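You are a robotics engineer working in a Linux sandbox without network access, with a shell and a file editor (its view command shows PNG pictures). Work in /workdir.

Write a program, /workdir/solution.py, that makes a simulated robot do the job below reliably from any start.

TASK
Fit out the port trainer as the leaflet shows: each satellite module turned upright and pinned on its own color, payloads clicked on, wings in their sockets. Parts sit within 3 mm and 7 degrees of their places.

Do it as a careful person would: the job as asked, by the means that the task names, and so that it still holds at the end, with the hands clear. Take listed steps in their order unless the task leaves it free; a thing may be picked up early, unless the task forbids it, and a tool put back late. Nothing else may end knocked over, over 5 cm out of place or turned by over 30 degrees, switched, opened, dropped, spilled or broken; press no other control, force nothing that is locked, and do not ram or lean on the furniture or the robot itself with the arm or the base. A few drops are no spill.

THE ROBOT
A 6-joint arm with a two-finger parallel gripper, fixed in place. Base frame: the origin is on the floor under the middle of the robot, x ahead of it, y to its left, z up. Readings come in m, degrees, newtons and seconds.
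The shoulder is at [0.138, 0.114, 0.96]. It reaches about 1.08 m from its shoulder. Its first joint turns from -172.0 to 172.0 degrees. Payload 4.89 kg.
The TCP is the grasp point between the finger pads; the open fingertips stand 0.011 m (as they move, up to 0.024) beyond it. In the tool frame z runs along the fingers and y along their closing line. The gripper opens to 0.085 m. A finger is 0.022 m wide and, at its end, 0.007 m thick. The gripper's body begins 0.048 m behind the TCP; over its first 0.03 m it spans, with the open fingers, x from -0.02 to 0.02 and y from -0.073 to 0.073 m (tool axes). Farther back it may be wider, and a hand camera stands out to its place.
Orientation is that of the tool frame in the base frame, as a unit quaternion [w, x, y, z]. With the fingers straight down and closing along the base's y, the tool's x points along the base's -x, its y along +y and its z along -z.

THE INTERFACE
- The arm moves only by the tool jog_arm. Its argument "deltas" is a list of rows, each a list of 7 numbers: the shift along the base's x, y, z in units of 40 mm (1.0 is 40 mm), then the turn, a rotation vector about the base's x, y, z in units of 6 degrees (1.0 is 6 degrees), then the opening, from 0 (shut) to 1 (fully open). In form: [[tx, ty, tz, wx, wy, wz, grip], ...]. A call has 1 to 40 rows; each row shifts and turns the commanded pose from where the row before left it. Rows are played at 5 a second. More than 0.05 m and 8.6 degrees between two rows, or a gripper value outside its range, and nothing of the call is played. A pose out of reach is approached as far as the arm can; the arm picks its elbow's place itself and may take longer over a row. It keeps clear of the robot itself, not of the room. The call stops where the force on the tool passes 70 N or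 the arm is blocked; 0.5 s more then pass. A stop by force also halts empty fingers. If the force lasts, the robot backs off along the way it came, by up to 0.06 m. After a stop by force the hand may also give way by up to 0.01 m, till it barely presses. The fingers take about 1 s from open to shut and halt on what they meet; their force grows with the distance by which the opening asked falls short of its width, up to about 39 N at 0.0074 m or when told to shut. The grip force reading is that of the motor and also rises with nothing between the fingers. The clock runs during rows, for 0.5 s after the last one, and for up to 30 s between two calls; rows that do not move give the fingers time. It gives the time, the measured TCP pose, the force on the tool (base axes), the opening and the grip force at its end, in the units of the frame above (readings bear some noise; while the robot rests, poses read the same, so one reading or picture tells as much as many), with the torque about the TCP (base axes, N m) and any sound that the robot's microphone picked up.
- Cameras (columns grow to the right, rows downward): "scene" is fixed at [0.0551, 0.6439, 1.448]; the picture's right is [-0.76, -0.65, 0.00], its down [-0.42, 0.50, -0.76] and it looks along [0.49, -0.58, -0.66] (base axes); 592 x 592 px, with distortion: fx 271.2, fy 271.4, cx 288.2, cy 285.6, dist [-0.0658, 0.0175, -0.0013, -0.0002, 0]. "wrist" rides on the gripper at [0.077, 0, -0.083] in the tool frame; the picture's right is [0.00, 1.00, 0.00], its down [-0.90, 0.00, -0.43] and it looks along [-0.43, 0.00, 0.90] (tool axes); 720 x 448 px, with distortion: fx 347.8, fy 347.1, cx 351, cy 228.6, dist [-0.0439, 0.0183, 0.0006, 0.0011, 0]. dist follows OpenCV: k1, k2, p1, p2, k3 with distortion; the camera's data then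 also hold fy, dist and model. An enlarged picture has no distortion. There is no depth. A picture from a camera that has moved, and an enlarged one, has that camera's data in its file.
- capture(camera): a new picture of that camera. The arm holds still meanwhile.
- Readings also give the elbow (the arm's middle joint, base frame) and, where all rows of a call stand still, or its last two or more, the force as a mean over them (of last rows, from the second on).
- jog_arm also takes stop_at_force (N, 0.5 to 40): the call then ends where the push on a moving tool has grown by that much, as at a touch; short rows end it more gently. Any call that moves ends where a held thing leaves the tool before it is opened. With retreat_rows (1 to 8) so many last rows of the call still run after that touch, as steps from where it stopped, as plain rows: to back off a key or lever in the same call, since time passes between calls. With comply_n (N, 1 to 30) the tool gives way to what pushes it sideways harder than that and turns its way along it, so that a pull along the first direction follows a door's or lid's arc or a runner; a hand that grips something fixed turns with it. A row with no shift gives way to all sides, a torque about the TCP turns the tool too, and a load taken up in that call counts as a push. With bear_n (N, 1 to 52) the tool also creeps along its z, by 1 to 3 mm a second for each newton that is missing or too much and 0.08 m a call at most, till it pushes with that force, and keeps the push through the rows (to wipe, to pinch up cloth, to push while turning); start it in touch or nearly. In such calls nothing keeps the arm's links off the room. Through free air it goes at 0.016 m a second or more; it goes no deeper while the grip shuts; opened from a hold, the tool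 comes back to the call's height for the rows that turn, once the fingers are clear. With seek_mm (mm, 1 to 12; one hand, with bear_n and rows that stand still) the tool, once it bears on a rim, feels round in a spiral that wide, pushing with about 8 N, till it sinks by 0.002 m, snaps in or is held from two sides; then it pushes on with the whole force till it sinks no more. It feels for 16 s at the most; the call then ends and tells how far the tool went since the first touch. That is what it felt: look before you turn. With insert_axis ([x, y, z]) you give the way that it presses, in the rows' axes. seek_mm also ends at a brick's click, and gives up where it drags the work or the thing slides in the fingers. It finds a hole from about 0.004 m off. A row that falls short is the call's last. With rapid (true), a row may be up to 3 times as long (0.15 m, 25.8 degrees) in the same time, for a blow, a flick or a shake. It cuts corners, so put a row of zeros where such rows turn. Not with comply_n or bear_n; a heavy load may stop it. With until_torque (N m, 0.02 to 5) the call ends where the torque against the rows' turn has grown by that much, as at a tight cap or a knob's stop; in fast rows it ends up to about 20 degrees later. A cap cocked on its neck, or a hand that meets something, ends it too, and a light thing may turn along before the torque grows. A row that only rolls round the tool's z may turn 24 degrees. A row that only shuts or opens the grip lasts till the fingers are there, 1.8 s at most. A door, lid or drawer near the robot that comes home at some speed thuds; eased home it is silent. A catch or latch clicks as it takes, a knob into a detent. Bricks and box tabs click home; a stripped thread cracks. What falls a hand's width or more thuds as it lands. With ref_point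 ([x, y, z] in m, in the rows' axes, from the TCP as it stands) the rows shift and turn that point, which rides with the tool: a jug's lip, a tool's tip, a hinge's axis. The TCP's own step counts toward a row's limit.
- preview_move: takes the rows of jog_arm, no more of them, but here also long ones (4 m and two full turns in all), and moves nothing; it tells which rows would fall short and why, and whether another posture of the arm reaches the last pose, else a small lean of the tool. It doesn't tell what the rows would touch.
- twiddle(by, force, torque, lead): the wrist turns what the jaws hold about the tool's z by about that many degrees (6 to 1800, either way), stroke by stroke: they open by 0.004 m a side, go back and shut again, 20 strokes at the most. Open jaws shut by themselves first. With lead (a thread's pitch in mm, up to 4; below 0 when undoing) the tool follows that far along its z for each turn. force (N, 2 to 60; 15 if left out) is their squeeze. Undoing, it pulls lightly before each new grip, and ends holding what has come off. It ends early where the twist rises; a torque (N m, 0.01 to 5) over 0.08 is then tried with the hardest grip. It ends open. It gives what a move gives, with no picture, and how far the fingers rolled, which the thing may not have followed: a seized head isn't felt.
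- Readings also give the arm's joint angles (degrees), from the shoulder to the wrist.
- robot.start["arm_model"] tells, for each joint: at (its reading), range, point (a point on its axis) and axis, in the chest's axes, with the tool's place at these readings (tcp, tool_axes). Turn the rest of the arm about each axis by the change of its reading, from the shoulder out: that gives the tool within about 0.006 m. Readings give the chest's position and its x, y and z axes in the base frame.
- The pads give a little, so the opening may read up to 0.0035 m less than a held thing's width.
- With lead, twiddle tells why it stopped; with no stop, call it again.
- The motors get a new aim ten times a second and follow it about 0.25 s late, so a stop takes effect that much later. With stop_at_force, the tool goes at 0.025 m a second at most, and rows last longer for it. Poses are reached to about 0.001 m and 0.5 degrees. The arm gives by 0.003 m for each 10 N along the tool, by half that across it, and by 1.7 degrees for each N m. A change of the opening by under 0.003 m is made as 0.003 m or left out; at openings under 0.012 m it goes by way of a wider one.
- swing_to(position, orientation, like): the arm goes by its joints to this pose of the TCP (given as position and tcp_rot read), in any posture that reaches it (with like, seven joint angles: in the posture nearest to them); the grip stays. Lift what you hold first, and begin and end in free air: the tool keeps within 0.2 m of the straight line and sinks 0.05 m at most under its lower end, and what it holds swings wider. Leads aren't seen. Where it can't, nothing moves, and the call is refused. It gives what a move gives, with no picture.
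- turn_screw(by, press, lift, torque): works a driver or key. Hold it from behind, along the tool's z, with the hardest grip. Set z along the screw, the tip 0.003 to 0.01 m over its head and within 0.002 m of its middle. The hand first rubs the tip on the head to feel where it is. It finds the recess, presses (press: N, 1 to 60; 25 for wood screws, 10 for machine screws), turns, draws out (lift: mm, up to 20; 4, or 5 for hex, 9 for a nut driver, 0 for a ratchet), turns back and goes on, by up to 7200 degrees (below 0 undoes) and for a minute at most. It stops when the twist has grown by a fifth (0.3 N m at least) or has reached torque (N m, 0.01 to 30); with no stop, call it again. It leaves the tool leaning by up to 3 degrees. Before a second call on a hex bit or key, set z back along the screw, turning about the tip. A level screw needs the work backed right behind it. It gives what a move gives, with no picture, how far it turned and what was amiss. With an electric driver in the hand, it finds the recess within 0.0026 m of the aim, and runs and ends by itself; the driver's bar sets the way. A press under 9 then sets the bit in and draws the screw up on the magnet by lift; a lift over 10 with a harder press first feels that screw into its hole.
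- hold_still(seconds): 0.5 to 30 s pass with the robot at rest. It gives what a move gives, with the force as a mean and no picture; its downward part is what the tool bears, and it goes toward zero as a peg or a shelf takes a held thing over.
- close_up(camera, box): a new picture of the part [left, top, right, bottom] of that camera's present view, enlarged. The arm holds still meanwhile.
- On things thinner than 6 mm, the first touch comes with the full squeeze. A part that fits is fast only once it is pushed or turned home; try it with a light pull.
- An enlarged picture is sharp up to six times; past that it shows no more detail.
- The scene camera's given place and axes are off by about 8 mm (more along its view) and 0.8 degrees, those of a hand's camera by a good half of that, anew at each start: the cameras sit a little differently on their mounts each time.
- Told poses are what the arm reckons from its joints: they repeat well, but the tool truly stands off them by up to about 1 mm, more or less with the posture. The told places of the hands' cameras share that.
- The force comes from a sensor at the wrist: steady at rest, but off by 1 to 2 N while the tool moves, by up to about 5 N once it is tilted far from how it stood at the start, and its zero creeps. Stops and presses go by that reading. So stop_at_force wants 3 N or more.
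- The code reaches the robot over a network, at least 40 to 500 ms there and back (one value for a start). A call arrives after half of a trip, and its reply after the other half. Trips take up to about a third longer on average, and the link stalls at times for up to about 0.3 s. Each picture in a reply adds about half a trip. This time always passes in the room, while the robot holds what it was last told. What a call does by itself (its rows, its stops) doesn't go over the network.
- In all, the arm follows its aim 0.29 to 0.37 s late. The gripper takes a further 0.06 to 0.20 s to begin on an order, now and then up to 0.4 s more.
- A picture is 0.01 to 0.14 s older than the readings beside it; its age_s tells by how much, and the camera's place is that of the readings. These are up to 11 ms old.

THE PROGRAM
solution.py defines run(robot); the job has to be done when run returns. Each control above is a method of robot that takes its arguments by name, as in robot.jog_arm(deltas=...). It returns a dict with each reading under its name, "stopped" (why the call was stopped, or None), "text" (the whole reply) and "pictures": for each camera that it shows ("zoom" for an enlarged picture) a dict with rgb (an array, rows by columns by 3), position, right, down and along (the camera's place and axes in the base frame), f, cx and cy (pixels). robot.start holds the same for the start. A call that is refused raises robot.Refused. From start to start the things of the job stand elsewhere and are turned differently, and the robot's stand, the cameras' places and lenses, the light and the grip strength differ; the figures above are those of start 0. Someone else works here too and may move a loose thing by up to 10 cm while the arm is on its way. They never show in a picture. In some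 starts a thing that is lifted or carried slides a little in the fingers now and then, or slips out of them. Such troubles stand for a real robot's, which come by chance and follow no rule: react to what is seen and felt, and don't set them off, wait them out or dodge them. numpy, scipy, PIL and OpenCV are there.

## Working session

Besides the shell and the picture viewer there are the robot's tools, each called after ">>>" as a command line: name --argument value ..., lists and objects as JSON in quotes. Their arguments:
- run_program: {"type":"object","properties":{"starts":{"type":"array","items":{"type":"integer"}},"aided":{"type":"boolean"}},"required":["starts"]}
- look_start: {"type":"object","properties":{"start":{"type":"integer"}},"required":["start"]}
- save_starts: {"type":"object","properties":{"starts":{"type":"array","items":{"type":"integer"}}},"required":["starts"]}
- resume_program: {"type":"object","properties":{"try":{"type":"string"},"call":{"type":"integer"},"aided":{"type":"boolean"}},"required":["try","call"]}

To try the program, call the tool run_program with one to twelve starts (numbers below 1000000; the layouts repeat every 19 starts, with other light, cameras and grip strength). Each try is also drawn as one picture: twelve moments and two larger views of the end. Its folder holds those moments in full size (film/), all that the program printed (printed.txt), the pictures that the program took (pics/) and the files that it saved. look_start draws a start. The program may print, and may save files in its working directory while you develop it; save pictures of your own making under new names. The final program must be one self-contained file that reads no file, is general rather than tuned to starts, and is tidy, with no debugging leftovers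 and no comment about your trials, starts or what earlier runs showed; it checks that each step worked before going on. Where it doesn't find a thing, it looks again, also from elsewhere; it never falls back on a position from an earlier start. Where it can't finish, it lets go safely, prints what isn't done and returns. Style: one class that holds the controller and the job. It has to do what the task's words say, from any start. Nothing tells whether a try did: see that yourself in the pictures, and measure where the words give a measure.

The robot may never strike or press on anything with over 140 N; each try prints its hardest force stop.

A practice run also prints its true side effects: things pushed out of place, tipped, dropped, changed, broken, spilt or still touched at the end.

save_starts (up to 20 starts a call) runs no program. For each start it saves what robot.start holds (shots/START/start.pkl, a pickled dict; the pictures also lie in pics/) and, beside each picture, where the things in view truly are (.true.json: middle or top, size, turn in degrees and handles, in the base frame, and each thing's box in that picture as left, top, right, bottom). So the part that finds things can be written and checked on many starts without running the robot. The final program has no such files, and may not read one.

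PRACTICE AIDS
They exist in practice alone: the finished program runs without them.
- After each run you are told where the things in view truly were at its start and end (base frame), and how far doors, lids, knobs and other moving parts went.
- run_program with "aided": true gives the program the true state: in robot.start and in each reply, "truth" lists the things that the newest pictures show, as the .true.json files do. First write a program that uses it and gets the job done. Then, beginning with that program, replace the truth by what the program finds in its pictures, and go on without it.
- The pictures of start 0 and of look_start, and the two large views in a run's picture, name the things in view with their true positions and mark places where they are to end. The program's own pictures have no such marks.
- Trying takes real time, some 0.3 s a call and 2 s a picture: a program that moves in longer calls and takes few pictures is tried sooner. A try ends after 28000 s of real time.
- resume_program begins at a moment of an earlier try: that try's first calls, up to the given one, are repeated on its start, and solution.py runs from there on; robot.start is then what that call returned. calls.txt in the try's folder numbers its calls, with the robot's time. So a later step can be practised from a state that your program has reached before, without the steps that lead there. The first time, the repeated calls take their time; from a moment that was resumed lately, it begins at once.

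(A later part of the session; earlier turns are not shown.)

```bash
cd /workdir && sed -n 1,380p src/f_job.py
```

```text
# ---------------------------------------------------------------- the job

BENCH_HEIGHT = 740
TALLEST_LOOSE_PART = 56
HOVER = 14
SURE, LIKELY = 0.5, 0.3
SLIGHTLY = np.diag([1, 1, 1, 0.05, 0.05, 0.1])
IN_A_SEAT = np.diag([0.5, 0.5, 2, 0.3, 0.3, 2])
SEARCH_STOPS = [(150, 330, 50, 0), (-100, 400, 20, -10), (-130, 80, 0, -10), (120, 0, 0, -20),
                (150, -330, -40, 0), (-100, -400, 0, -10), (170, 250, -40, 0), (0, -250, 70, 0)]


class Fitter:
    """Fits out the port trainer. A step that does not work raises RuntimeError and is tried afresh."""

    def __init__(self, robot):
        self.robot = robot
        self.troubles = (RuntimeError, robot.Refused)
        self.kit = kit()
        self.trainer = self.kit.trainer
        self.parts = self.kit.modules + self.kit.pins + self.kit.payloads + self.kit.wings
        self.furniture = []
        self.wing_slots = []
        self.bench = BENCH_HEIGHT
        self.mount = np.eye(4)
        self.white = None
        self.held = None
        self.opening = FULL_OPENING
        self.first_pictures = robot.start["pictures"]
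        self.note(robot.start)
        self.waypoint = self.tool

    # ------------------------------------------------------------ moving

    def note(self, reply):
        w, x, y, z = reply["tcp_rot"]
        self.tool = shift(1000 * np.array(reply["position"]))
        self.tool[:3, :3] = Rotation.from_quat([x, y, z, w]).as_matrix()
        self.width = 1000 * reply["gripper_width"]

    def play(self, poses, **options):
        """Goes through the poses, starting from the measured one; tells whether the last was reached."""
        steps = [twist_to(a, b) / [40, 40, 40, 6, 6, 6] for a, b in zip([self.tool] + poses, poses)]
        rows = [[*step.tolist(), self.opening / FULL_OPENING] for step in steps]
        for start in range(0, len(rows), 40):
            reply = self.robot.jog_arm(deltas=rows[start:start + 40], **options)
            self.note(reply)
            if self.held and "snap" in reply["text"].partition("heard")[2]:
                self.held.part.snapped = True
            if self.held and (self.width < 1 or "left the tool" in (reply["stopped"] or "")):
                part, self.held = self.held.part, None
                self.lose(part, self.tool)
                raise RuntimeError(f"the {part.name} slipped out of the fingers")
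            if reply["stopped"]:
                return False
        return True

    def glide(self, goal, pace=20):
        if not self.play(line(self.tool, goal, pace)):
            raise RuntimeError("the arm was stopped")

    def feel(self, goal, force, pace=1.0):
        """Goes slowly towards the goal; tells whether it got there without meeting this force."""
        if norm(twist_to(self.tool, goal)[3:]) > 40:
            raise RuntimeError("the hand would have to turn too far")
        return self.play(line(self.tool, goal, pace), stop_at_force=force)

    def set_fingers(self, opening):
        if opening != self.opening:
            self.opening = opening
            self.play([self.tool] * 3)

    def travel(self, goal):
        poses = self.route(goal)
        if poses is None or not self.play(poses):
            raise RuntimeError("the way is not clear")
        self.waypoint = goal

    def rise(self):
        """Draws the hand up, or else back along its fingers, till it is clear of what is on the bench."""
        for way in (Z, unit(Z - self.tool[:3, 2]), -self.tool[:3, 2]):
            least, goal = min(self.room(self.tool), 2) - 0.5, self.tool
            for _ in range(25):
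                if self.room(goal, TALLEST_LOOSE_PART) > 12:
                    return self.play(line(self.tool, goal, 12))
                goal = shift(8 * way) @ goal
                if self.room(goal) < least:
                    break
        return self.feel(self.waypoint, 15, 4)

    # ------------------------------------------------------------ keeping clear

    def bodies(self, *but):
        things = [thing for thing in [self.trainer] + self.parts if thing not in but]
        return self.furniture + [(thing.form, thing.pose) for thing in things if thing.pose is not None]

    def clearance(self, tool, opening, bodies, load=NOTHING, floor=0.0):
        """The least gap from the arm and its load (points in the tool frame) to the bodies, the bench and the window."""
        joints = joints_for(tool)
        if joints is None:
            return -np.inf
        hand, core = hand_shape(opening), arm_at(joints)[1]
        points = np.vstack([carry(tool, hand.probes), core, carry(tool, load)])
        margins = np.concatenate([hand.allowance, np.full(len(core), ARM_RADIUS), np.zeros(len(load))])
        gap = (points[:, 2] - margins).min() - self.bench - floor + 1
        if self.trainer.pose is not None:
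            gap = min(gap, (carry(inverse(self.trainer.pose), points)[:, 1] - margins).min() - WINDOW)
        for form, pose in bodies:
            gap = min(gap, gap_within(form, pose, points, margins, min(gap, 30)))
        return gap

    def room(self, tool, floor=0.0):
        """The clearance at this pose for the hand as it is now."""
        load = carry(self.held.at, self.held.part.form.probes[::5]) if self.held else NOTHING
        return self.clearance(tool, round(max(self.opening, self.width)), self.bodies(), load, floor)

    def route(self, goal):
        """Poses that lead to the goal in a low arch, well clear of everything on the way; None if there are none."""
        start, pace = self.tool, 30 if self.held else 42
        lifts = []
        for end in (start, goal):
            least, height = min(self.room(end), 1.5) - 1, 0
            while height < 320 and self.room(shift(0, 0, height + 10) @ end) > least:
                height += 10
            lifts.append([h for h in (0, 20, 40, 70, 110, 160, 230, 320) if h <= height])
        for margin, (up, down), arc in product((20, 9, 3), sorted(product(*lifts), key=sum), (0, 1)):
            a, b = shift(0, 0, up) @ start, shift(0, 0, down) @ goal

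            def clear(pose):
                return self.room(pose, TALLEST_LOOSE_PART) > min(margin, 2 + 0.2 * min(distance(pose, start), distance(pose, goal)))

            arch = sweep(a, b, arc, pace) if clear(a) and clear(b) else []
            if arch and all(map(clear, arch)):
                return line(start, a, 25) + [a] + arch[1::2] + [b] + line(b, goal, 20)
        return None

    # ------------------------------------------------------------ looking

    def capture(self, around=None):
        """A picture from the hand's camera, enlarged around these points if any are given."""
        if around is None:
            data = self.robot.capture(camera="wrist")["pictures"]["wrist"]
        else:
            whole = read_picture(self.first_pictures["wrist"], self.white)
            whole.pose = self.tool @ CAMERA @ self.mount
            data = self.robot.close_up(camera="wrist", box=box_around(whole, around))["pictures"]["zoom"]
        view = read_picture(data, colour_cast(data["rgb"]) if self.white is None else self.white)
        view.told[:3, 3] = carry(self.tool, CAMERA[:3, 3])
        view.pose = view.told @ self.mount
        view.hand = [(hand_shape(round(self.width)).fingers, self.tool)]
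        return view

    def look(self, target, reach, yaw=0, tilt=0):
        """A picture of a point from about this far, with the tool turned and tilted about so."""
        changes = product((0, -20, 20, -45, 45, -90, 90), (0, 10, -10, 20, -20, 32, 45), (0, 60, -60))
        for turned, tilted, nearer in sorted(changes, key=lambda change: abs(np.array(change)) @ [0.5, 1, 0.3]):
            attitude = turn(Z, yaw + turned) @ turn(Y, -tilt - tilted) @ DOWN
            tool = shift(target - carry(attitude @ CAMERA, (reach - nearer) * Z)) @ attitude
            if self.clearance(tool, FULL_OPENING, self.bodies(), floor=TALLEST_LOOSE_PART) > 25 and self.route(tool):
                self.travel(tool)
                self.set_fingers(FULL_OPENING)
                return self.capture()
        raise RuntimeError("there is no place to look from")

    def find_trainer(self):
        form = self.trainer.form
        rests = resting(form, 0, height=self.bench, round_part=False)

        def guess(view):
            found = guess_poses(view, form, ("purple", "green", "gold"), rests, [], lambda pose: 300 < pose[0, 3] < 1100)
            return max(((agreement([view], form, pose, []), pose) for _, pose in found[:5]), key=first, default=(0, None))

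        start = [read_picture(data, colour_cast(data["rgb"])) for data in self.first_pictures.values()]
        places = [pose[:3, 3] for score, pose in sorted(map(guess, start), key=first, reverse=True) if score > 0.4]
        self.glide(shift(0, 0, max(self.bench + 330 - self.tool[2, 3], 0)) @ self.tool)
        for place in places + [np.array([700, y, self.bench]) for y in (0, 300, -300)]:
            view = self.look(place + DECK * Z, 400)
            score, pose = guess(view)
            log('trainer', score, pose is not None and pose[:3, 3])  #DEV
            if score > SURE:
                pose = fit_pose([view], form, pose, ANYHOW, reach=12)[0]
                self.trainer.pose, self.white = frame(pose[:3, 0], Z, pose[:3, 3]), view.white
                return view
        raise RuntimeError("the port trainer is not in sight")

    def calibrate(self, views):
        """Fixes the places of the trainer and of the camera on the hand."""
        self.trainer.pose, self.mount = fit_mount(views, self.trainer.form, self.trainer.pose, self.mount,
                                                  ANYHOW[[0, 1, 2, 5]], (10, 7, 5, 3, 3, 1.8, 1.8, 1.8))
        self.bench = self.trainer.pose[2, 3]

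    def find_leaflet(self, views):
        form, pose = leaflet_shape(), guess_leaflet(views, self.trainer.pose)[1]
        self.furniture = [(form, fit_pose(views, form, pose, ON_A_SURFACE, [(self.trainer.form, self.trainer.pose)], 8)[0])]

    def survey(self):
        """Finds the trainer, the leaflet, the parts and their racks."""
        views = [self.find_trainer()]
        deck = carry(self.trainer.pose, DECK * Z)
        close = [self.look(deck, 260, 0, 25)]
        self.find_leaflet(views + close)
        close += [self.look(deck, 270, yaw, tilt) for yaw, tilt in ((-80, 15), (0, -15), (80, 15))]
        self.calibrate(views + close)
        self.find_leaflet(views + close)
        views += [self.look(carry(self.trainer.pose, (30, y, 0)), 430) for y in (450, 250, -230, -400)]
        self.calibrate(views + close)
        log('cal', self.trainer.pose, twist_to(np.eye(4), self.mount), 'leaflet', twist_to(self.trainer.pose, self.furniture[0][1]))  #DEV
        for part in self.kit.modules + self.kit.wings + self.kit.pins + self.kit.payloads[::-1]:
            score, pose = self.spot(part, views)
            log('spot', part.name, score, pose)  #DEV
            part.pose, part.clues = (pose, []) if score > SURE else (None, views)
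        for part in self.missing()[::-1]:
            self.search(part)
        self.add_rack(self.kit.pins, pin_rack_shape)
        self.wing_slots = self.add_rack(self.kit.wings, wing_rack_shape)
        show('survey', views[1:], self.bodies())  #DEV

    def add_rack(self, group, rack_shape):
        """Places a rack under the like parts that lie in one, sorts these from left to right and returns their poses."""
        racked = [part for part in group if part.pose is not None and abs(part.pose[2, 2] - part.racked[0][2, 2]) < 0.1]
        poses = sorted((part.pose for part in racked), key=lambda pose: -pose[1, 3])
        for part, pose in zip(racked, poses):
            part.pose = pose
        if poses:
            middle = (*(poses[0] + poses[-1])[:2, 3] / 2, self.bench)
            self.furniture.append((rack_shape(distance(poses[0], poses[-1])), frame(self.trainer.pose[:3, 0], Z, middle)))
        return poses

    # ------------------------------------------------------------ keeping track of the parts

    def lose(self, part, pose):
        part.pose, part.last_seen, part.clues, part.fitted = None, pose[:3, 3], [], False

    def missing(self):
        return [part for part in self.parts if part.pose is None and not part.given_up and not (self.held and self.held.part is part)]

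    def loose(self):
        return [part for part in self.parts if part.pose is not None and not part.fitted]

    def over_deck(self, place):
        return norm((place - self.trainer.pose[:3, 3])[:2]) < 125

    def on_bench(self, place):
        x, y, _ = carry(inverse(self.trainer.pose), place)
        return -260 < x < 420 and abs(y) < 660

    def spot(self, part, views, askew=False):
        """The likeliest pose of a missing part in these views, and its score: at rest on the level, or else askew."""
        form, others = part.form, self.bodies(part)
        rests, rises = part.rests + part.racked, [0]
        if askew:
            rolls = (0,) if part.turns is ANY_TURN else (0, 45, 90, 135)
            rests = [pose for tilt, roll in product(range(15, 180, 25), rolls) for pose in resting(form, tilt, roll)]
            rises = range(-55, 80, 7)
        rests = [shift(0, 0, self.bench + level) @ rest for level in (0, DECK) for rest in rests]

        def lowest(pose):
            return carry(pose, form.corners)[:, 2].min() - self.bench

        starts = []
        for view in views:
            def plausible(pose):
                middle = carry(pose, form.middle)
                return (self.on_bench(middle) and self.over_deck(middle) == (lowest(pose) > DECK / 2)
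                        and not hidden(self.furniture[:1], view.pose[:3, 3], middle[None])[0])

            for score, pose in guess_poses(view, form, part.paints, rests, others, plausible)[:8]:
                sight = view.pose[:3, 3] - carry(pose, form.middle)
                starts += [shift(sight * rise / sight[2]) @ pose for rise in rises if score > 0.25]
        starts = [pose for pose in starts if lowest(pose) > -8 and apart(form, shift(0, 0, 3 + 4 * askew) @ pose, others)]
        return best_fit(views, form, starts, ANYHOW if askew else ON_A_SURFACE, others, 8 if askew else 3, 8 if askew else 5)

    def study(self, part, place):
        """Looks closely for a missing part at a place, from three sides."""
        place = np.array([*place[:2], self.bench + 15 + DECK * self.over_deck(place)])
        views = [self.review(self.look(place, 320, yaw, tilt)) for yaw, tilt in ((-55, 5), (0, -20), (55, 5))]
        others = self.bodies(part)
        fits = [self.spot(part, views)]
        if part.seat.host.pose is not None:
            seat = self.place_of(part.seat)
            starts = [seat @ shift(0, 0, proud) for proud in range(0, part.seat.depth, 5)]
            fits.append(best_fit(views, part.form, starts, in_axes_of(seat, IN_A_SEAT), others, 2, 3))
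        score, pose = max(fits, key=first)
        tilted = [best_fit(views, part.form, [] if pose is None else [pose], ANYHOW, others)]
        if max(score, tilted[0][0]) < 0.65:
            tilted.append(self.spot(part, views, askew=True))
        log('study', part.name, fits, tilted)  #DEV
        score, pose = max(fits + [(score - 0.05, pose) for score, pose in tilted], key=first)
        show('study', views, [(part.form, pose)] * (pose is not None) + others)  #DEV
        if score > 0.42:
            part.pose, part.clues = pose, []

    def review(self, view):
        """Forgets the poses of loose parts that a new view contradicts, and keeps it as a clue to the missing ones."""
        for part in self.loose():
            others = self.bodies(part)
            if (distance(view.pose, part.pose) < 480 and share_shown(view, part.form, part.pose, others) > 0.7
                    and agreement([view], part.form, part.pose, others) < SURE):
                score, pose = best_fit([view], part.form, [part.pose], ON_A_SURFACE, others)
                log('review', part.name, score, distance(pose, part.pose))  #DEV
                if score < LIKELY or distance(pose, part.pose) > 5:
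                    self.lose(part, part.pose)
        for part in self.missing():
            part.clues = part.clues[-5:] + [view]
        return view

    def search(self, part):
        """Looks for a missing part: where pictures hint at it, where it was last, and then all over the bench."""
        stops = [(carry(self.trainer.pose, (x, y, 0)), 420, yaw, tilt) for x, y, yaw, tilt in SEARCH_STOPS]
        places, studied = [], []
        if part.last_seen is not None:
            stops.sort(key=lambda stop: norm(stop[0] - part.last_seen))
            places.append(part.last_seen)
        while part.pose is None and not part.given_up:
            hints = sorted((self.spot(part, [view]) for view in part.clues), key=first, reverse=True)
            places = [carry(pose, part.form.middle) for score, pose in hints if score > LIKELY] + places
            places, part.clues = [place for place in places if all(norm((place - old)[:2]) > 50 for old in studied)], []
            if places and len(studied) < 8:
                studied.append(places[0])
                self.study(part, places[0])
            elif stops:
                self.review(self.look(*stops.pop(0)))
            else:
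                part.given_up = True

    def place_of(self, seat):
        return seat.host.pose @ seat.pose if seat.host else seat.pose

    def way_out(self, seat):
        return self.place_of(seat)[:3, 2] if seat.depth else Z

    def misfit(self, part):
        """How far a part's middle is from where it belongs, across its way in and along it, and how far it is turned."""
        seat, middle = aligned(part, part.pose, self.place_of(part.seat)), shift(part.form.middle)
        miss = twist_to(middle, inverse(seat) @ part.pose @ middle)
        return norm(miss[:2]), miss[2], norm(miss[3:])

    def settle(self, part):
        """Counts a part as fitted if it sits in its seat and, where it should, was heard to snap in."""
        across, proud, turned = self.misfit(part)
        part.fitted = np.hypot(across, proud) < 2.5 and turned < 5 and (part.snapped or not part.seat.snaps)
        if part.fitted:
            part.pose = self.place_of(part.seat)
        return part.fitted

    # ------------------------------------------------------------ planning

    def stance(self, part, seat, hold, bodies):
        """The cost and the tool pose of the best way to have the part in this seat by this hold."""
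        out = self.way_out(seat)
        pose = shift(out * seat.left_out) @ self.place_of(seat)
        load, shut = carry(inverse(hold.tool), part.form.probes[::5]), round(hold.width)
        options = [(awkwardness(tool), tool) for tool in (pose @ roll @ hold.tool for roll in part.turns)]
        best = (np.inf, None)
        for cost, tool in sorted(options, key=first):
            if cost + 0.4 >= best[0]:
                break
            checks = [(tool, shut, NOTHING)] + [(step, hold.opening, NOTHING) for step in [tool] + line(tool, standoff(tool), 18)]
            checks += [(shift(out * far) @ tool, shut, load) for far in (28, 50, 72)]
            gap = np.inf
            for step, opening, points in checks:
                gap = min(gap, self.clearance(step, opening, bodies, points))
                if gap < 1.5:
                    break
            else:
                best = min(best, (cost + 5 / (gap + 1), tool), key=first)
        return best

    def carry_plan(self, part, source, target, bodies, memo):
        """The cheapest single hold that takes the part from one seat to another."""
        def stance(seat, hold):
            key = (seat.pose.tobytes(), id(hold))
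            if key not in memo:
                memo[key] = self.stance(part, seat, hold, bodies)
            return memo[key]

        best = Record(cost=np.inf)
        for cost, hold in sorted(((hold.risk + (hold.fitting if target.depth else 0), hold) for hold in part.holds), key=first):
```

```bash
cd /workdir && sed -n 381,700p src/f_job.py; cat src/z_dev.py
```

```text
            if cost >= best.cost:
                break
            pick_cost, pick = stance(source, hold)
            if cost + pick_cost < best.cost:
                place_cost, place = stance(target, hold)
                if cost + pick_cost + place_cost < best.cost:
                    best = Record(cost=cost + pick_cost + place_cost, part=part, hold=hold,
                                  source=source, pick=pick, seat=target, place=place)
        return best

    def resting_places(self, part):
        """Groups of seats in which to leave a part for a while, the handiest first."""
        bodies = self.bodies(part)
        if part in self.kit.wings:
            others = [(other.form, other.pose) for other in self.loose()]
            yield [new_seat(slot, depth=12) for slot in self.wing_slots if apart(part.form, slot, others, 1)]
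        spots = carry(self.trainer.pose, [(x, y, 0) for x in range(-170, 131, 30) for y in range(-540, 541, 30)])
        room = np.min([cdist(spots, carry(pose, form.probes[::7])).min(1) for form, pose in bodies], axis=0)
        cost = -2 * np.minimum(room, 130) + 0.3 * norm(spots - part.pose[:3, 3], axis=1) + (norm(spots[:, :2], axis=1) - 660) ** 2 / 250
        chosen = []
        for spot in spots[room > 55][np.argsort(cost[room > 55])]:
            if len(chosen) < 4 and all(norm(spot - other) > 80 for other in chosen):
                chosen.append(spot)
                rests = [rest for k, rest in enumerate(part.rests) if k % 2 == 0]
                yield [new_seat(shift(spot - carry(rest, part.form.middle) * (1, 1, 0)) @ rest) for rest in rests]

    def present_seat(self, part):
        racked = any(distance(slot, part.pose) < 5 for slot in self.wing_slots) and part.pose[2, 2] > 0.99
        return new_seat(part.pose, depth=12 * racked)

    def own_plan(self, part, bodies):
        """The next carry of the part itself: to its seat, or to a place where it can be gripped anew."""
        source, memo = self.present_seat(part), {}
        best, enough = self.carry_plan(part, source, part.seat, bodies, memo), 6
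        for rests in self.resting_places(part):
            if best.cost < enough:
                break
            enough = 12
            for rest in rests:
                move = self.carry_plan(part, source, rest, bodies, memo)
                if move.cost + 3 < best.cost:
                    nearer_upright = angle(rest.pose[:3, 2], Z) < angle(part.pose[:3, 2], Z) - 30
                    move.cost += 3 + min(self.carry_plan(part, rest, part.seat, bodies, memo).cost, 30 if nearer_upright else np.inf)
                    best = min(best, move, key=cost_of)
        return best

    def plan_aside(self, part):
        """A carry that takes a part out of the way and leaves it as upright as it can."""
        source, bodies, memo = self.present_seat(part), self.bodies(part), {}
        for rests in self.resting_places(part):
            moves = [self.carry_plan(part, source, rest, bodies, memo) for rest in rests if distance(rest.pose, part.pose) > 60]
            moves = [move for move in moves if move.cost < np.inf]
            if moves:
                return min(moves, key=lambda move: move.cost - 5 * move.seat.pose[2, 2])
        return Record(cost=np.inf)

    def plans(self, part):
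        """Carries that would bring the part on, the most direct first: its own, and those of parts that block it."""
        source, seat = self.present_seat(part), self.place_of(part.seat)
        near = sorted((other for other in self.loose() if other is not part),
                      key=lambda other: min(distance(other.pose, part.pose), distance(other.pose, seat)))
        for other in near:
            if not apart(part.form, seat, [(other.form, other.pose)], 10):
                yield self.plan_aside(other)
        for blockers in [[]] + [[other] for other in near[:6] if other in self.kit.payloads]:
            direct = self.carry_plan(part, source, part.seat, self.bodies(part, *blockers), {})
            if direct.cost < 6:
                yield self.plan_aside(*blockers) if blockers else direct
        yield self.own_plan(part, self.bodies(part))
        for count in range(1, 6):
            if self.own_plan(part, self.bodies(part, *near[:count])).cost < np.inf:
                yield from map(self.plan_aside, near[count - 1::-1])
                return

    def plan(self, part):
        for plan in self.plans(part):
            if plan.cost < np.inf:
                return plan
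        raise RuntimeError(f"the {part.name} cannot be gripped where it lies")

    # ------------------------------------------------------------ handling

    def pick(self, plan):
        """Takes up the part, unless a last look shows that the plan no longer suits."""
        part, hold = plan.part, plan.hold
        self.travel(standoff(plan.pick))
        self.set_fingers(hold.opening)
        view = self.capture()
        score, pose = best_fit([view], part.form, [part.pose], ON_A_SURFACE, self.bodies(part))
        log('pick', part.name, score, twist_to(part.pose, pose), pose)  #DEV
        show('pick', [view], [(part.form, pose)])  #DEV
        pose = aligned(part, part.pose, pose)
        tool, part.pose = pose @ inverse(part.pose) @ plan.pick, pose
        if score < 0.4:
            self.lose(part, pose)
        self.review(view)
        if self.missing() or min(self.clearance(step, hold.opening, self.bodies(part)) for step in line(self.tool, tool, 12)) < 0.5:
            log('not clear')  #DEV
            return
        if self.feel(tool @ shift(0, 0, -6), 8, 5):
            self.feel(tool, 6, 2)
        log('reached', twist_to(tool, self.tool))  #DEV
        reached = distance(self.tool, tool) < 3
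        if reached:
            self.set_fingers(0)
        log('width', self.width)  #DEV
        if not reached or not -3.5 < self.width - hold.width < 3:
            self.set_fingers(hold.opening)
            self.glide(standoff(tool))
            self.lose(part, pose)
            raise RuntimeError(f"the fingers missed the {part.name}")
        self.held = Record(part=part, plan=plan, at=inverse(self.tool) @ tool @ inverse(hold.tool), down=-self.tool[2, :3])
        part.pose, part.snapped = None, False
        self.glide(shift(0, 0, 25) @ self.tool, 8)

    def load_corners(self):
        return carry(self.tool @ self.held.at, self.held.part.form.corners)

    def sight_load(self, view):
        """Measures how the held part sits in the fingers: it may have slid downward or swung about the pads."""
        held, others = self.held, self.bodies()
        form, expected = held.part.form, self.tool @ held.at
        pads = (fingertip(self.width) - 8) * Z
        before, now = unit(np.array([held.down, -self.tool[2, :3]]) * (1, 0, 1))
        swing = np.radians(np.cross(Y, carry(held.at, form.middle) - pads))
        freedom = np.vstack([np.diag([0.6, 1, 0.6, 0.7, 0.1, 0.7]), [*1.5 * (before + now), 0, 0, 0],
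                             [*1.5 * (before - now), 0, 0, 0], [*4 * swing, *4 * Y]])
        freedom = in_axes_of(self.tool, freedom)

        def doubt(pose):
            change = twist_to(expected, pose)
            return 0.003 * norm(change[:3]) + 0.005 * norm(change[3:])

        score, pose = best_fit([view], form, [expected], freedom, others, reach=3, doubt=doubt)
        log('load', held.part.name, score, twist_to(held.at, inverse(self.tool) @ pose), self.width)  #DEV
        if score < 0.7 or doubt(pose) > 0.015:
            slides = [np.zeros(3)] + [way * far for way in (before, unit(before + now), now) for far in (3, 6, 9, 13, 17)]
            starts = [self.tool @ shift(pads + slide) @ turn(Y, tilt) @ shift(-pads) @ held.at
                      for slide, tilt in product(slides, (0, -5, 5, -11, 11, -18, 18, -27, 27))]
            score, pose = max((score, pose), best_fit([view], form, starts, freedom, others, 8, 3, doubt), key=first)
            log('load again', score, twist_to(held.at, inverse(self.tool) @ pose))  #DEV
        show('load', [view], [(form, pose)] + others)  #DEV
        if score < 0.25:
            raise RuntimeError(f"the {held.part.name} does not show in the fingers")
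        held.at, held.down = inverse(self.tool) @ pose, now

    def release(self):
        held, self.held = self.held, None
        held.part.pose = self.tool @ held.at
        self.set_fingers(held.plan.hold.opening)
        self.glide(self.tool @ shift(0, 0, -50), 12)

    def put_down(self, tool):
        """Sets the held part on the bench, with the hand about at this pose."""
        part, rest = self.held.part, tool @ inverse(self.held.plan.hold.tool)
        self.travel(shift(0, 0, 65) @ tool)
        with suppress(RuntimeError):
            self.sight_load(self.capture(self.load_corners()))
        tool = rest @ inverse(self.held.at)
        if self.feel(shift(0, 0, 4) @ tool, 6, 5):
            self.feel(shift(0, 0, -3) @ tool, 3)
        self.release()
        part.pose = rest

    def aim(self, seat):
        """The tool pose that seats the held part, from a picture of both the part and its seat."""
        part, host, place = self.held.part, seat.host, self.place_of(seat)
        mouth = carry(place, (part.form.corners[:, 2].min() + seat.depth) * Z)
        view = self.capture(np.vstack([self.load_corners(), mouth + (10 if seat.left_out else 30) * CUBE]))
        self.sight_load(view)
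        pose = self.tool @ self.held.at
        if host:
            base, matched = fit_pose([view], host.form, host.pose, SLIGHTLY, self.bodies(host) + [(part.form, pose)], 2)
            log('host', matched, twist_to(host.pose, base))  #DEV
            if matched > 0.5 and distance(base, host.pose) < 2.5:
                place = base @ seat.pose
        return aligned(part, pose, place) @ inverse(self.held.at)

    def press(self, seat, tool):
        """Feels the held part into its seat, which it would reach at this tool pose; tells whether it went in."""
        out = self.way_out(seat)

        def advance_to(gap, force, pace=1.0):
            self.feel(shift(out * gap) @ tool, force, pace)
            log('  gap', gap, force, (self.tool - tool)[:3, 3] @ out)  #DEV
            return (self.tool - tool)[:3, 3] @ out

        if advance_to(seat.depth + 4, 6, 3) > seat.depth + 6 or advance_to(seat.depth - 6, 8) > seat.depth - 2.5:
            return False
        for force in (12, 20, 28):
            gap = advance_to(seat.left_out or -4 - force / 2, force, 1.5)
            if self.held.part.snapped or not seat.snaps and gap < 1.2 * seat.left_out + 1.8:
                return True
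        return not seat.snaps and gap < seat.left_out + 0.3 * seat.depth

    def insert(self, seat, tool):
        """Brings the held part to a seat, with the hand about at this pose, and presses it in."""
        out = self.way_out(seat)
        if seat.left_out:
            place = shift(-out * seat.left_out) @ tool @ inverse(self.held.plan.hold.tool)
            self.travel(shift(out * (seat.depth + 55 - seat.left_out) + 20 * Z) @ tool)
            self.sight_load(self.capture(self.load_corners()))
            tool = place @ inverse(self.held.at)
        self.travel(shift(out * (seat.depth + HOVER)) @ tool)
        for offset in (0, 0, 1.5, -1.5, 3, -3):
            tool = shift(offset * unit(np.cross(self.tool[:3, 1], out))) @ self.aim(seat)
            if self.press(seat, tool):
                return self.release()
            self.glide(shift(out * (seat.depth + HOVER - (self.tool - tool)[:3, 3] @ out)) @ self.tool, 5)
        raise RuntimeError(f"the {self.held.part.name} does not go in")

    def deliver(self, seat, tool):
        if seat.depth:
            self.insert(seat, tool)
        else:
            self.put_down(tool)

    def push_home(self, pin):
        """Pushes a pin in the rest of the way with the side of the shut fingers."""
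        seat, out = self.place_of(pin.seat), self.way_out(pin.seat)
        home = frame(out, -Z, seat[:3, 3] + out * (8 + 11) + Z * (fingertip(0) - 6))
        behind = shift(out * (self.misfit(pin)[1] + 8)) @ home
        self.set_fingers(0)
        self.travel(shift(30 * Z) @ behind)
        if self.feel(behind, 8, 5) and self.feel(shift(out * 4) @ home, 25, 2.5):
            self.feel(shift(out * -8) @ home, 16)
        log('pushed', twist_to(home, self.tool))  #DEV
        pin.pose = seat @ shift(0, 0, max((self.tool - home)[:3, 3] @ out, 0))
        back = shift(out * 10) @ self.tool
        self.play(line(self.tool, back, 4) + line(back, shift(45 * Z) @ back, 15))
        self.set_fingers(60)

    def check(self, part, views):
        """Sees whether a part is in its seat; if that is not plain, it counts as missing."""
        seat, others = aligned(part, part.pose, self.place_of(part.seat)), self.bodies(part)
        score, part.pose = best_fit(views, part.form, [seat, part.pose], in_axes_of(seat, IN_A_SEAT), others, reach=3)
        log('check', part.name, score, self.misfit(part))  #DEV
        show('check', views, [(part.form, part.pose)] + others)  #DEV
        if score < LIKELY or not self.settle(part):
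            self.lose(part, part.pose)

    def recover(self):
        """Frees the hand after a trouble; a held part goes back to where it came from, or else onto what is below."""
        with suppress(*self.troubles):
            self.rise()
            if self.held:
                self.deliver(self.held.plan.source, self.held.plan.pick)
        with suppress(*self.troubles):
            if self.held:
                part = self.held.part
                self.feel(shift(0, 0, self.bench - self.tool[2, 3]) @ self.tool, 4, 4)
                self.release()
                self.lose(part, part.pose)

    # ------------------------------------------------------------ the whole job

    def advance(self, part):
        """One step on the part's way to its seat."""
        for other in self.missing():
            self.search(other)
        if part.pose is None or self.settle(part):
            return
        across, proud, turned = self.misfit(part)
        if not (part.seat.left_out and across < 3 and turned < 10 and abs(proud) < part.seat.depth):
            plan = self.plan(part)
            log('plan', plan.part.name, plan.cost, 'lean', plan.hold.lean, plan.hold.width, plan.seat.depth, joints_for(plan.pick), joints_for(plan.place))  #DEV
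            self.pick(plan)
            if not self.held:
                return
            self.deliver(plan.seat, plan.place)
            if plan.seat is not part.seat:
                return
        if part.seat.left_out:
            self.push_home(part)
        self.check(part, [self.capture(carry(part.pose, part.form.middle + CUBE * (part.form.extent / 2 + 10)))])

    def fit(self, part):
        for _ in range(10):
            checkpoint(self)  #DEV
            if part.fitted or part.given_up or part.after and not part.after.fitted:
                return
            try:
                self.advance(part)
            except self.troubles:
                log('TROUBLE', _sys.exc_info()[1])  #DEV
                self.recover()

    def inspect(self):
        """Looks the fitted parts over from all sides."""
        top = carry(self.trainer.pose, PORT_TOP * Z)
        views = [self.look(top, 330, yaw, tilt) for yaw, tilt in ((-80, 25), (0, -15), (80, 25), (0, 25))]
        for part in self.parts[::-1]:
            if part.fitted:
                self.check(part, views)
            part.given_up = False

    def run(self):
        try:
            if not restore(self):  #DEV
                self.survey()  #DEV
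            #FINAL self.survey()
            for _ in range(3):
                for part in self.parts:
                    self.fit(part)
                self.inspect()
                if all(part.fitted for part in self.parts):
                    break
        except self.troubles as trouble:
            print(f"Stopped: {trouble}.")
        self.recover()
        undone = [part.name for part in self.parts if not part.fitted]
        print(f"Not fitted: {', '.join(undone)}." if undone else "All parts are fitted.")


def run(robot):
    robot = Recorder(robot)  #DEV
    Fitter(robot).run()


import sys as _sys, pickle as _pk, time as _tm, os as _os
_D = Record(calls=0, clock=0.0, t0=_tm.time(), truth=None, quiet=False, n=0, limit=520, resume=None)
def _fmt(a):
    if isinstance(a, np.ndarray) and a.shape == (4, 4):
        return '<%s z%s x%.0f>' % (_fmt(a[:3, 3]), '(%.0f,%.0f)' % (angle(a[:3, 2], Z), heading(a[:3, 2])), heading(a[:3, 0]))
    if isinstance(a, (np.ndarray, list, tuple)): return '[' + ' '.join('%.1f' % v if isinstance(v, (float, np.floating)) else _fmt(v) for v in a) + ']'
    if isinstance(a, (float, np.floating)): return '%.2f' % a
    return str(a)
def log(*a):
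    s = '%d %.0fs ' % (_D.calls, _D.clock) + ' '.join(map(_fmt, a))
    if _D.quiet: print(s)
    else: open('log.txt', 'a').write(s + '\n')
    _D.n += a[0] == 'TROUBLE' and 'slipped' not in s
    assert _D.quiet or _D.n < 5
def show(name, views, bodies):
    if _D.quiet: return
    ims = []
    for v in views:
        im = np.clip(v.rgb, 0, 255).astype(np.uint8)
        for i, (f, p) in enumerate(bodies):
            for q in visible_edges(v, f, p, bodies[:i] + bodies[i + 1:]).pixels.round().astype(int):
                im[q[1], q[0]] = (255, 0, 255) if i == 0 else (0, 255, 0)
        ims.append(im)
    cv2.imwrite('o%03d_%s.png' % (_D.calls, name), np.vstack(ims)[:, :, ::-1])
def _state(s):
    return dict(trainer=s.trainer.pose, furniture=[(f.corners, p) for f, p in s.furniture], bench=s.bench, mount=s.mount, white=s.white, opening=s.opening, tool=s.tool, width=s.width, wing_slots=s.wing_slots,
                parts=[{k: getattr(p, k) for k in ('pose', 'last_seen', 'fitted', 'given_up', 'snapped')} for p in s.parts])
def checkpoint(s):
    if not _D.quiet: _pk.dump(_state(s), open('state%03d.pkl' % _D.calls, 'wb'))
def restore(s, d=None):
    d = d or (_D.resume and _pk.loads(_D.resume))
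    if not d: return False
    s.trainer.pose = d['trainer']
    if not _D.quiet: s.first_pictures = s.robot.capture(camera='wrist')['pictures']
    for k in ('bench', 'mount', 'white', 'opening'): setattr(s, k, d[k])
    s.furniture = []; s.wing_slots = d.get('wing_slots', [])
    for c, p in d['furniture']:
        h, l = c[:, 2].max(), np.ptp(c[:, 1])
        s.furniture.append((leaflet_shape() if h > 100 else wing_rack_shape(l - 54) if h > 17 else pin_rack_shape(l - 46), p))
    for p, q in zip(s.parts, d['parts']): vars(p).update(q)
    return True
class Recorder:
    def __init__(self, robot): self.r = robot; self.start = robot.start; self.Refused = robot.Refused
    def __getattr__(self, name):
        def call(**k):
            out = getattr(self.r, name)(**k); _D.calls += 1; _D.clock = out.get('clock', _D.clock)
            assert _D.calls < _D.limit
            _pk.dump((_D.calls, name, k, {a: b for a, b in out.items() if a != 'pictures'}), open('replies.pkl', 'ab'))
            extra = [l for l in out['text'].split('\n') if 'sound' in l or 'heard' in l]
            if out['stopped'] or extra: log('   reply', out['stopped'], extra, out.get('contact_force'))
            return out
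        return call
```

```bash
cd /workdir && cat dev/lib.py dev/odd.py dev/lg.sh dev/ov.py dev/ed.py; ls runs | tr '\n' ' '; df -h . | tail -1
```

```text
import sys,json,glob,time,os,pickle
import numpy as np
np.set_printoptions(precision=2,suppress=True,linewidth=160)
for f in sorted(glob.glob('/workdir/src/[a-z]_*.py')): exec(compile(open(f).read(),f,'exec'))
def loadv(p,white=np.ones(3)):
    p=p[:-4] if p.endswith('.png') else p
    c=json.load(open(p+'.json')); c['rgb']=cv2.imread(p+'.png')[:,:,::-1].copy(); v=read_picture(c,white); v.name=p; return v
def overlay(view,bodies,k=1,crop=None):
    im=cv2.resize(np.clip(view.rgb,0,255).astype(np.uint8),None,fx=k,fy=k,interpolation=cv2.INTER_CUBIC)
    allp=[]
    for i,(f,p) in enumerate(bodies):
        s=visible_edges(view,f,p,[b for j,b in enumerate(bodies) if j!=i])
        for q in s.pixels:
            c=((q+0.5)*k-0.5); allp.append(c); cv2.circle(im,(int(round(c[0])),int(round(c[1]))),0 if k<2 else 1,(255,0,255),-1)
    if crop and allp:
        a=np.array(allp); lo=np.maximum(a.min(0)-crop,0).astype(int); hi=(a.max(0)+crop).astype(int); im=im[lo[1]:hi[1],lo[0]:hi[0]]
    return im
def sheet(ims,cols,out='/workdir/pics/m1.png',size=None):
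    if size: ims=[cv2.resize(i,None,fx=min(size/i.shape[0],size/i.shape[1]),fy=min(size/i.shape[0],size/i.shape[1]),interpolation=cv2.INTER_AREA) for i in ims]
    h=max(i.shape[0] for i in ims);w=max(i.shape[1] for i in ims)
    W=np.zeros((h*((len(ims)+cols-1)//cols),w*cols,3),np.uint8)
    for k,i in enumerate(ims): W[h*(k//cols):h*(k//cols)+i.shape[0],w*(k%cols):w*(k%cols)+i.shape[1]]=i
    cv2.imwrite(out,W[:,:,::-1])
from scipy.spatial import cKDTree
def fit_dims(build,P,jobs,radii=(2,1.5,1,.7,.7),mount=None,fit_m=False):
    """jobs: list of [views,pose,freedom]"""
    names=list(P); P=dict(P)
    def feat(e): return np.hstack([e.at,5*(e.left+e.right),5*abs(e.along)])
    for radius in radii:
        f=build(Record(**P)); D=[]
        for n in names:
            g=build(Record(**{**P,n:P[n]+0.01})); _,j=cKDTree(feat(g.edges)).query(feat(f.edges))
            d=g.edges.at[j]-f.edges.at; d-=f.edges.along*(d*f.edges.along).sum(1)[:,None]; d/=0.01; d[np.linalg.norm(d,axis=1)>5]=0; D.append(d)
        D=np.array(D); tree=cKDTree(f.edges.at)
        nf=[len(j[2]) for j in jobs]; N=len(names)+sum(nf)+6
        tr=[]
        for k,(V,pose,F) in enumerate(jobs):
            for v in V:
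                if mount is not None: v.pose=v.told@mount
                s=trace_edges(v,f,pose,[],radius)
                if s: s.idx=tree.query(s.at)[1]; s.at0=s.at.copy(); tr.append((k,s))
        dp=np.zeros(len(names))
        for blur in radius*np.array([.6,.5,.5,.4,.4,.33,.33,.33]):
            A=np.eye(N)*0.05; b=np.zeros(N)
            if not fit_m: A[-6:,-6:]=np.eye(6)*1e9
            for k,s in tr:
                V,pose,F=jobs[k]; s.at=s.at0+np.einsum('p,pnd->nd',dp,D[:,s.idx])
                cam=s.view.told@mount if mount is not None else s.view.pose
                pts,miss,way,w=edge_pull(s,pose,cam,blur)
                J=np.zeros((len(w),N)); J[:,:len(names)]=np.einsum('pnd,nd->np',D[:,s.idx],way@pose[:3,:3])
                o=len(names)+sum(nf[:k]); J[:,o:o+nf[k]]=levers(pts,way,pose[:3,3])@F.T
                J[:,-6:]=-levers(carry(inverse(cam),pts),way@cam[:3,:3],0)
                A+=J.T*w@J; b+=J.T@(w*miss)
            x=np.linalg.solve(A,b); dp+=x[:len(names)]
            for k,j in enumerate(jobs):
                o=len(names)+sum(nf[:k]); j[1]=nudged(j[1],x[o:o+nf[k]]@j[2])
            if fit_m: mount=mount@nudged(np.eye(4),x[-6:])
        for n,d in zip(names,dp): P[n]+=d
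    sd=np.sqrt(np.diag(np.linalg.inv(A)))*0.3
    print(', '.join(f'{n}={P[n]:.2f}({s:.2f})' for n,s in zip(names,sd)))
    return P,build(Record(**P)),mount
def truth_pose(t):
    n=t['name']; c=np.array(t['centre'])*1000
    if 'module' in n: return n.split()[0],shift(c)@turn(Z,t['yaw']-90)@turn(Y,90)@shift(0,0,4)
    if 'pin' in n: return 'pin',shift(c+[-18,0,-10.2])@turn(Y,-120)
    if 'wing' in n: return 'wing',shift(c-[0,0,64])
    for k in ('dish','thruster','telescope'):
        if k in n: return k,shift(c[0],c[1],740)
    return None,None
def forms():
    F={c:module_shape(c) for c in PORTS}; F.update(pin=pin_shape(),wing=wing_shape(),dish=dish_shape(),thruster=thruster_shape(),telescope=telescope_shape(),trainer=trainer_shape()); return F
def layout(i):
    T=[truth_pose(t) for t in json.load(open(f'/workdir/shots/{i%19}/pics/000_scene.true.json'))['things']]; T=[t for t in T if t[0]]
    w=max((p for k,p in T if k=='wing'),key=lambda p:p[1,3])
    return T+[('trainer',shift(w[0,3]-55,w[1,3]+268,740))]
def survey_data(s):
    cal=pickle.load(open('/workdir/dev/cal.pkl','rb')); d=f'/workdir/runs/006_start{s}'
    files=sorted(glob.glob(d+'/pics/*_wrist.png'))[1:]
    tools=pickle.load(open(d+'/tools.pkl','rb')); tp,mount,white=cal[s]
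    V=[loadv(f,white) for f in files]
    for v,t in zip(V,tools): v.hand=[(hand_shape(85).fingers,t)]; v.pose=v.told@mount
    return V,tp
_D.quiet=True
def offline(i):
    """A Fitter placed in layout i with true poses"""
    f=Fitter(Record(Refused=KeyError,start=pickle.load(open(f'/workdir/shots/{i}/start.pkl','rb'))))
    L=layout(i); tp=L[-1][1]; f.trainer.pose=tp
    for p in f.kit.modules+f.kit.payloads: p.pose=next((q for k,q in L if k==p.name.split()[0]),None)
    for k,p in enumerate(f.kit.pins): p.pose=tp@shift(-153,-266-36*k,10.8)@turn(Y,-120)
    for k,p in enumerate(f.kit.wings): p.pose=tp@shift(55,-268-84*k,6)
    f.furniture=[(leaflet_shape(),tp@shift(285,60,0)@turn(Z,5)),(pin_rack_shape(108),tp@shift(-153,-320,0)),(wing_rack_shape(84),tp@shift(55,-310,0))]
    f.wing_slots=[p.pose for p in f.kit.wings]
    return f
def replies(d):
    f=open(d+'/replies.pkl','rb'); R={}
    try:
        while 1: c,n,k,o=pickle.load(f); R[c]=(n,k,o)
    except EOFError: return R
def tool_of(o):
    w,x,y,z=o['tcp_rot']; t=shift(1000*np.array(o['position'])); t[:3,:3]=Rotation.from_quat([x,y,z,w]).as_matrix(); return t
def run_views(d,state=None):
    R=replies(d); st=pickle.load(open(state or sorted(glob.glob(d+'/state*.pkl'))[0],'rb'))
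    files=[f for f in sorted(glob.glob(d+'/pics/*.png')) if not os.path.basename(f).startswith('000')]
    calls=[c for c in R if R[c][0] in('capture','close_up')]; files=files[-len(calls):]
    def get(c):
        v=loadv(files[calls.index(c)],st['white']); v.pose=v.told@st['mount']; o=next(R[k][2] for k in [*range(c,0,-1),2] if 'position' in R[k][2])
        v.tool=tool_of(o); v.told[:3,3]=carry(v.tool,CAMERA[:3,3]); v.pose=v.told@st['mount']; v.width=1000*o['gripper_width']; v.hand=[(hand_shape(round(v.width)).fingers,v.tool)]; v.truth=R[c][2].get('truth'); v.zoom=R[c][0]=='close_up'; return v
    return calls,get,st
def dry(f,p,out):
    def go(goal):
        r=f.route(goal); f.tool=goal
        return 'NOROUTE' if r is None else ''
    for k in range(4):
        t=time.time()
        try: plan=f.plan(p)
        except RuntimeError as e: out.append('FAIL '+p.name); p.pose=f.place_of(p.seat); p.fitted=True; return
        t=time.time()-t; q=plan.part; seat=plan.seat
        f.opening=f.width=plan.hold.opening; s=go(standoff(plan.pick))
        f.held=Record(part=q,plan=plan,at=inverse(plan.pick)@q.pose); q.pose=None; f.opening=0; f.width=plan.hold.width; f.tool=shift(0,0,25)@plan.pick
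        if seat.left_out: s+=go(shift(f.way_out(seat)*(seat.depth+55-seat.left_out)+20*Z)@plan.place).title()
        s+=go(shift(f.way_out(seat)*(seat.depth+HOVER-seat.left_out))@plan.place if seat.depth else shift(0,0,65)@plan.place).lower()
        q.pose=f.place_of(seat); f.held=None; f.tool=plan.place@shift(0,0,-50); f.opening=f.width=plan.hold.opening
        out.append(f"{q.name[:2]+q.name.split()[-1][0]}{'' if seat.host else '>R' if seat.depth else '>'}:{plan.hold.lean}/{plan.cost:.1f}{s}"+(f'({t:.0f}s)' if t>3 else ''))
        if seat.host: q.fitted=True; return
    out.append('LOOP')
def explain(view,form,pose,others):
    points, facing, paints = visible_skin(view, form, pose)
    pixels, depth = project(view, points)
    shown = within(view, pixels) & ~hidden(others + view.hand, view.pose[:3, 3], points)
    if shown.sum()<10: return 'unseen'
    seen = visible_edges(view, form, pose, others); step = seen.normal * max(1.8 * view.lens[0, 0] / np.median(depth), 1.8); out=[]
    for paint in sorted(set(paints[shown])):
        chart, area, rim = paint_map(view, paint), shown & (paints == paint), seen.outline & (seen.paint == paint)
        filled = sample(chart, pixels[area][None]) @ facing[area] / facing[area].sum()
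        spilt = sample(chart, (seen.pixels + step)[rim][None]).mean() if rim.any() else 0.5
        hsv=np.median(cv2.cvtColor(sample(view.rgb,pixels[area][None]),cv2.COLOR_RGB2HSV)[0],axis=0)
        out.append('%s n%d f%.2f s%.2f hsv%.0f/%.2f/%.0f'%(paint,facing[area].sum(),filled[0],spilt,*hsv))
    return ' | '.join(out)+' => %.2f'%resemblance(view,form,pose,others)[0]
import sys,glob,re
for pat in sys.argv[1:]:
  for d in sorted(glob.glob(f'/workdir/runs/{pat}*/log.txt')):
    L=open(d).read().split('\n'); print('==',d.split('/')[-2],L[-2].split()[:2]); last=None; nl=0
    for i,l in enumerate(L[:-1]):
        w=l.split(); k=w[2]; num=[float(x) for x in re.findall(r'-?\d+\.\d+',' '.join(w[2:]))]; show=False
        if k=='plan': nl=0; show=num[0]>9
        elif k in('TROUBLE','not','NOTE'): show=True
        elif k=='study': show=True; l=re.sub(r'\.\d( |\])',r'\1',l.replace('[0.','[#')); l=re.sub(r' x-?\d+','',l).replace('#','.')
        elif k=='review': show=num[0]<0.42 or num[1]>4
        elif k=='spot': show=num[0]<0.56
        elif k=='trainer': show=num[0]<0.65
        elif k=='pick': show=num[0]<0.55 or max(map(abs,num[1:4]))>2.5
        elif k=='load' and 'again' not in L[i+1]: nl+=1; show=num[0]<0.45 or max(map(abs,num[1:7]))>4 or nl>2 or nl>1 and 'pin' not in l+L[i-1]
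        elif k=='check': show=num[0]<0.5 or (num[1]**2+num[2]**2)**.5>1.6 or num[3]>3
        elif k=='host': show=num[0]<0.5 or max(map(abs,num[1:4]))>1.5
        elif k=='reached': show=max(map(abs,num[:3]))>1.8
        elif k=='pushed': show=max(map(abs,num[:3]))>1.8
        elif k=='reply': show=not('changed by as much' in l or 'snap' in l or 'left the tool' in l)
        if show: print('  ',re.sub(r'-?0\.0\b','0',w[0]+' '+' '.join(l.split()[2:]))[:150].replace('[','').replace(']',''))
#!/bin/bash
# lg.sh run [from] [to]
awk -v a=${2:-0} -v b=${3:-9999} '$1>=a && $1<=b' /workdir/runs/$1*/log.txt | sed 's/the force on the tool changed by as much as was asked; the commanded pose now lies on the row.s line, as far along as the tool got/touch/; s/-0\.0\b/0/g; s/\b0\.0\b/0/g' | uniq | cut -c1-${W:-170}
import sys,glob,cv2,numpy as np,os
# ov.py cols scale run:call[:k] ...
if os.path.exists('/workdir/pics/m1.png'): os.remove('/workdir/pics/m1.png')
cols,sc=int(sys.argv[1]),float(sys.argv[2]); ims=[]; run=None
for a in sys.argv[3:]:
    if 'start' in a: run=a; continue
    c,*k=a.split(':')
    for f in glob.glob(f'/workdir/runs/{run}/o{int(c):03d}_*.png'):
        im=cv2.imread(f); n=round(im.shape[0]/448); P=np.array_split(im,n)
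        for j,p in enumerate(P):
            if k and str(j) not in k: continue
            p=cv2.resize(p,(int(720*sc),int(448*sc)),interpolation=cv2.INTER_AREA); cv2.putText(p,run+' '+os.path.basename(f)[1:-4],(2,12),0,.4,(0,255,255)); ims.append(p)
while len(ims)%cols: ims.append(ims[0]*0)
cv2.imwrite('/workdir/pics/m1.png',np.vstack([np.hstack(ims[i:i+cols]) for i in range(0,len(ims),cols)]))
import re
class Ed:
    def __init__(s,name):
        import glob; s.p=glob.glob(f'/workdir/src/{name}*.py')[0]; s.t=open(s.p).read()
    def save(s): open(s.p,'w').write(s.t); return s
    def rep(s,a,b,n=1):
        assert s.t.count(a)==n or (n==0 and a in s.t),(s.p,s.t.count(a),a)
        s.t=s.t.replace(a,b); return s.save()
    def fn(s,name,new):
        m=re.search(r'^( *)def '+name+r'\(',s.t,re.M); assert m,name
        ind=len(m.group(1)); L=s.t[m.start():].split('\n'); k=1
        while k<len(L) and (not L[k].strip() or len(L[k])-len(L[k].lstrip())>ind): k+=1
        while not L[k-1].strip(): k-=1
        new=new.strip('\n')
        s.t=s.t[:m.start()]+(new+'\n'+'\n'.join(L[k:]) if new else '\n'.join(L[k:]).lstrip('\n')); return s.save()
002_start1 003_start0 004_start0 006_start11 006_start14 006_start21 006_start35 006_start38 006_start6 007_start0 007_start1 007_start2 007_start4 008_start0 009_start0 009_start1 009_start2 009_start3 010_start0 011_start0 012_start1 012_start2 012_start3 012_start4 /dev/vda        252G  2.3G   79G   3% /
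```

```bash
cd /workdir && ls runs/012_start1 | grep -v '^o\|^state' ; ls runs/012_start1/film | head -20; python dev/odd.py 012_start1 | head -60
```

```text
calls.txt
film
film.png
log.txt
pics
printed.txt
replies.pkl
solution.py
00_0s.png
01_40s.png
02_101s.png
03_144s.png
04_210s.png
05_307s.png
06_384s.png
07_531s.png
08_733s.png
09_952s.png
10_1057s.png
11_1225s.png
== 012_start1 ['427', '1212s']
   28 load again 0.41 0.1 0.7 0.3 0.2 0.2 -0.2
   41 TROUBLE the blue module slipped out of the fingers
   49 study blue module .9 <788 394 755 z(90,-170)> .1 <743 289 838 z(0,98)> .9 <788 394 755 z(89,-170)>
   64 pick blue module 0.44 -2.3 -1.4 -0.4 0.1 -0.1 -0.7 <569.9 532.7 756.4 z(90,119) x-140>
   64 review gold module 0.27 1.43
   64 not clear
   71 study gold module .8 <586 356 755 z(90,155)> .1 <669 157 836 z(0,54)> .8 <586 356 755 z(90,155)>
   74 pick blue module 0.46 -0.1 0.3 -0.2 0 -0.1 0.1 <569.8 532.9 756.3 z(90,119) x-157>
   74 review gold module 0.27 2.50
   74 not clear
   81 study gold module .8 <586 356 756 z(90,155)> .1 <668 157 836 z(0,0)> .8 <586 356 756 z(90,155)>
   84 pick blue module 0.40 0.1 -0.2 0.1 0 -0.1 0.1 <569.9 532.8 756.3 z(90,119) x-163>
   84 review gold module 0.27 1.71
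   84 not clear
   91 study blue module .9 <570 534 756 z(90,120)> .0 <744 288 837 z(0,0)> .9 <570 534 756 z(90,120)>
   97 study gold module .8 <586 356 756 z(90,155)> .1 <669 157 837 z(0,-6)> .8 <586 356 756 z(90,155)>
   100 pick blue module 0.42 -1.1 -1.9 0.2 0 -0.1 -0.4 <569.5 532.5 756.2 z(90,119) x-5>
   100 review gold module 0.27 2.25
   100 not clear
   107 study gold module .9 <587 356 755 z(90,155)> .1 <669 157 836 z(0,-31)> .9 <587 356 755 z(90,155)>
   110 pick blue module 0.49 0.4 -0.1 -0.2 0 0 0.1 <569.9 532.4 756.0 z(90,119) x5>
   110 review gold module 0.27 2.80
   110 not clear
   117 study gold module .8 <587 356 756 z(90,155)> .1 <668 156 836 z(0,45)> .9 <587 356 756 z(90,155)>
   120 pick blue module 0.50 -0.1 0.2 -0.1 0 -0.1 -0.1 <569.8 532.6 756.0 z(90,119) x6>
   120 review gold module 0.27 2.32
   120 not clear
   127 study gold module .8 <587 356 756 z(90,155)> .1 <669 157 836 z(0,-5)> .8 <587 356 756 z(90,155)>
   130 pick blue module 0.33 0.1 0.2 0.3 0 -0.1 0.1 <569.9 532.8 756.2 z(90,119) x6>
   130 review gold module 0.26 1.96
   130 not clear
   137 study blue module .9 <570 534 756 z(90,120)> .0 <744 288 837 z(0,0)> .9 <570 534 756 z(90,120)>
   143 study gold module .8 <587 356 756 z(90,155)> .1 <669 156 836 z(0,28)> .8 <587 356 756 z(90,155)>
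   146 pick blue module 0.35 -1.1 -1.8 0.1 0 -0.1 -0.4 <569.5 532.7 756.4 z(90,119) x37>
   146 review gold module 0.26 2.12
   146 not clear
   153 study blue module .9 <570 534 756 z(90,120)> .0 <744 288 837 z(0,0)> .9 <570 534 756 z(90,120)>
   159 study gold module .8 <587 356 756 z(90,155)> .1 <668 156 854 z(0,-157)> .8 <587 356 756 z(90,155)>
   247 load again 0.72 -0.2 0 0.2 0 -9.0 0.4
   281 load again 0.42 -0.6 1.1 0.7 0 -8.7 -0.3
   349 load again 0.64 -0.3 0.3 6.3 0.2 0.1 0
   355 check right wing 0.43 0.3 -0.8 0.4
   364 check telescope 0.45 0.9 0 0.1
   367 pick blue module 0.50 -0.7 -2.0 -0.1 0 -0.1 -0.5 <570.1 532.4 756.1 z(90,119) x18>
   382 pick blue pin 0.53 0.3 0.4 0 0 0 0 <592.5 -101.0 749.5 z(120,180) x-0>
   427 check telescope 0.45 0.9 0.1 0.1
```

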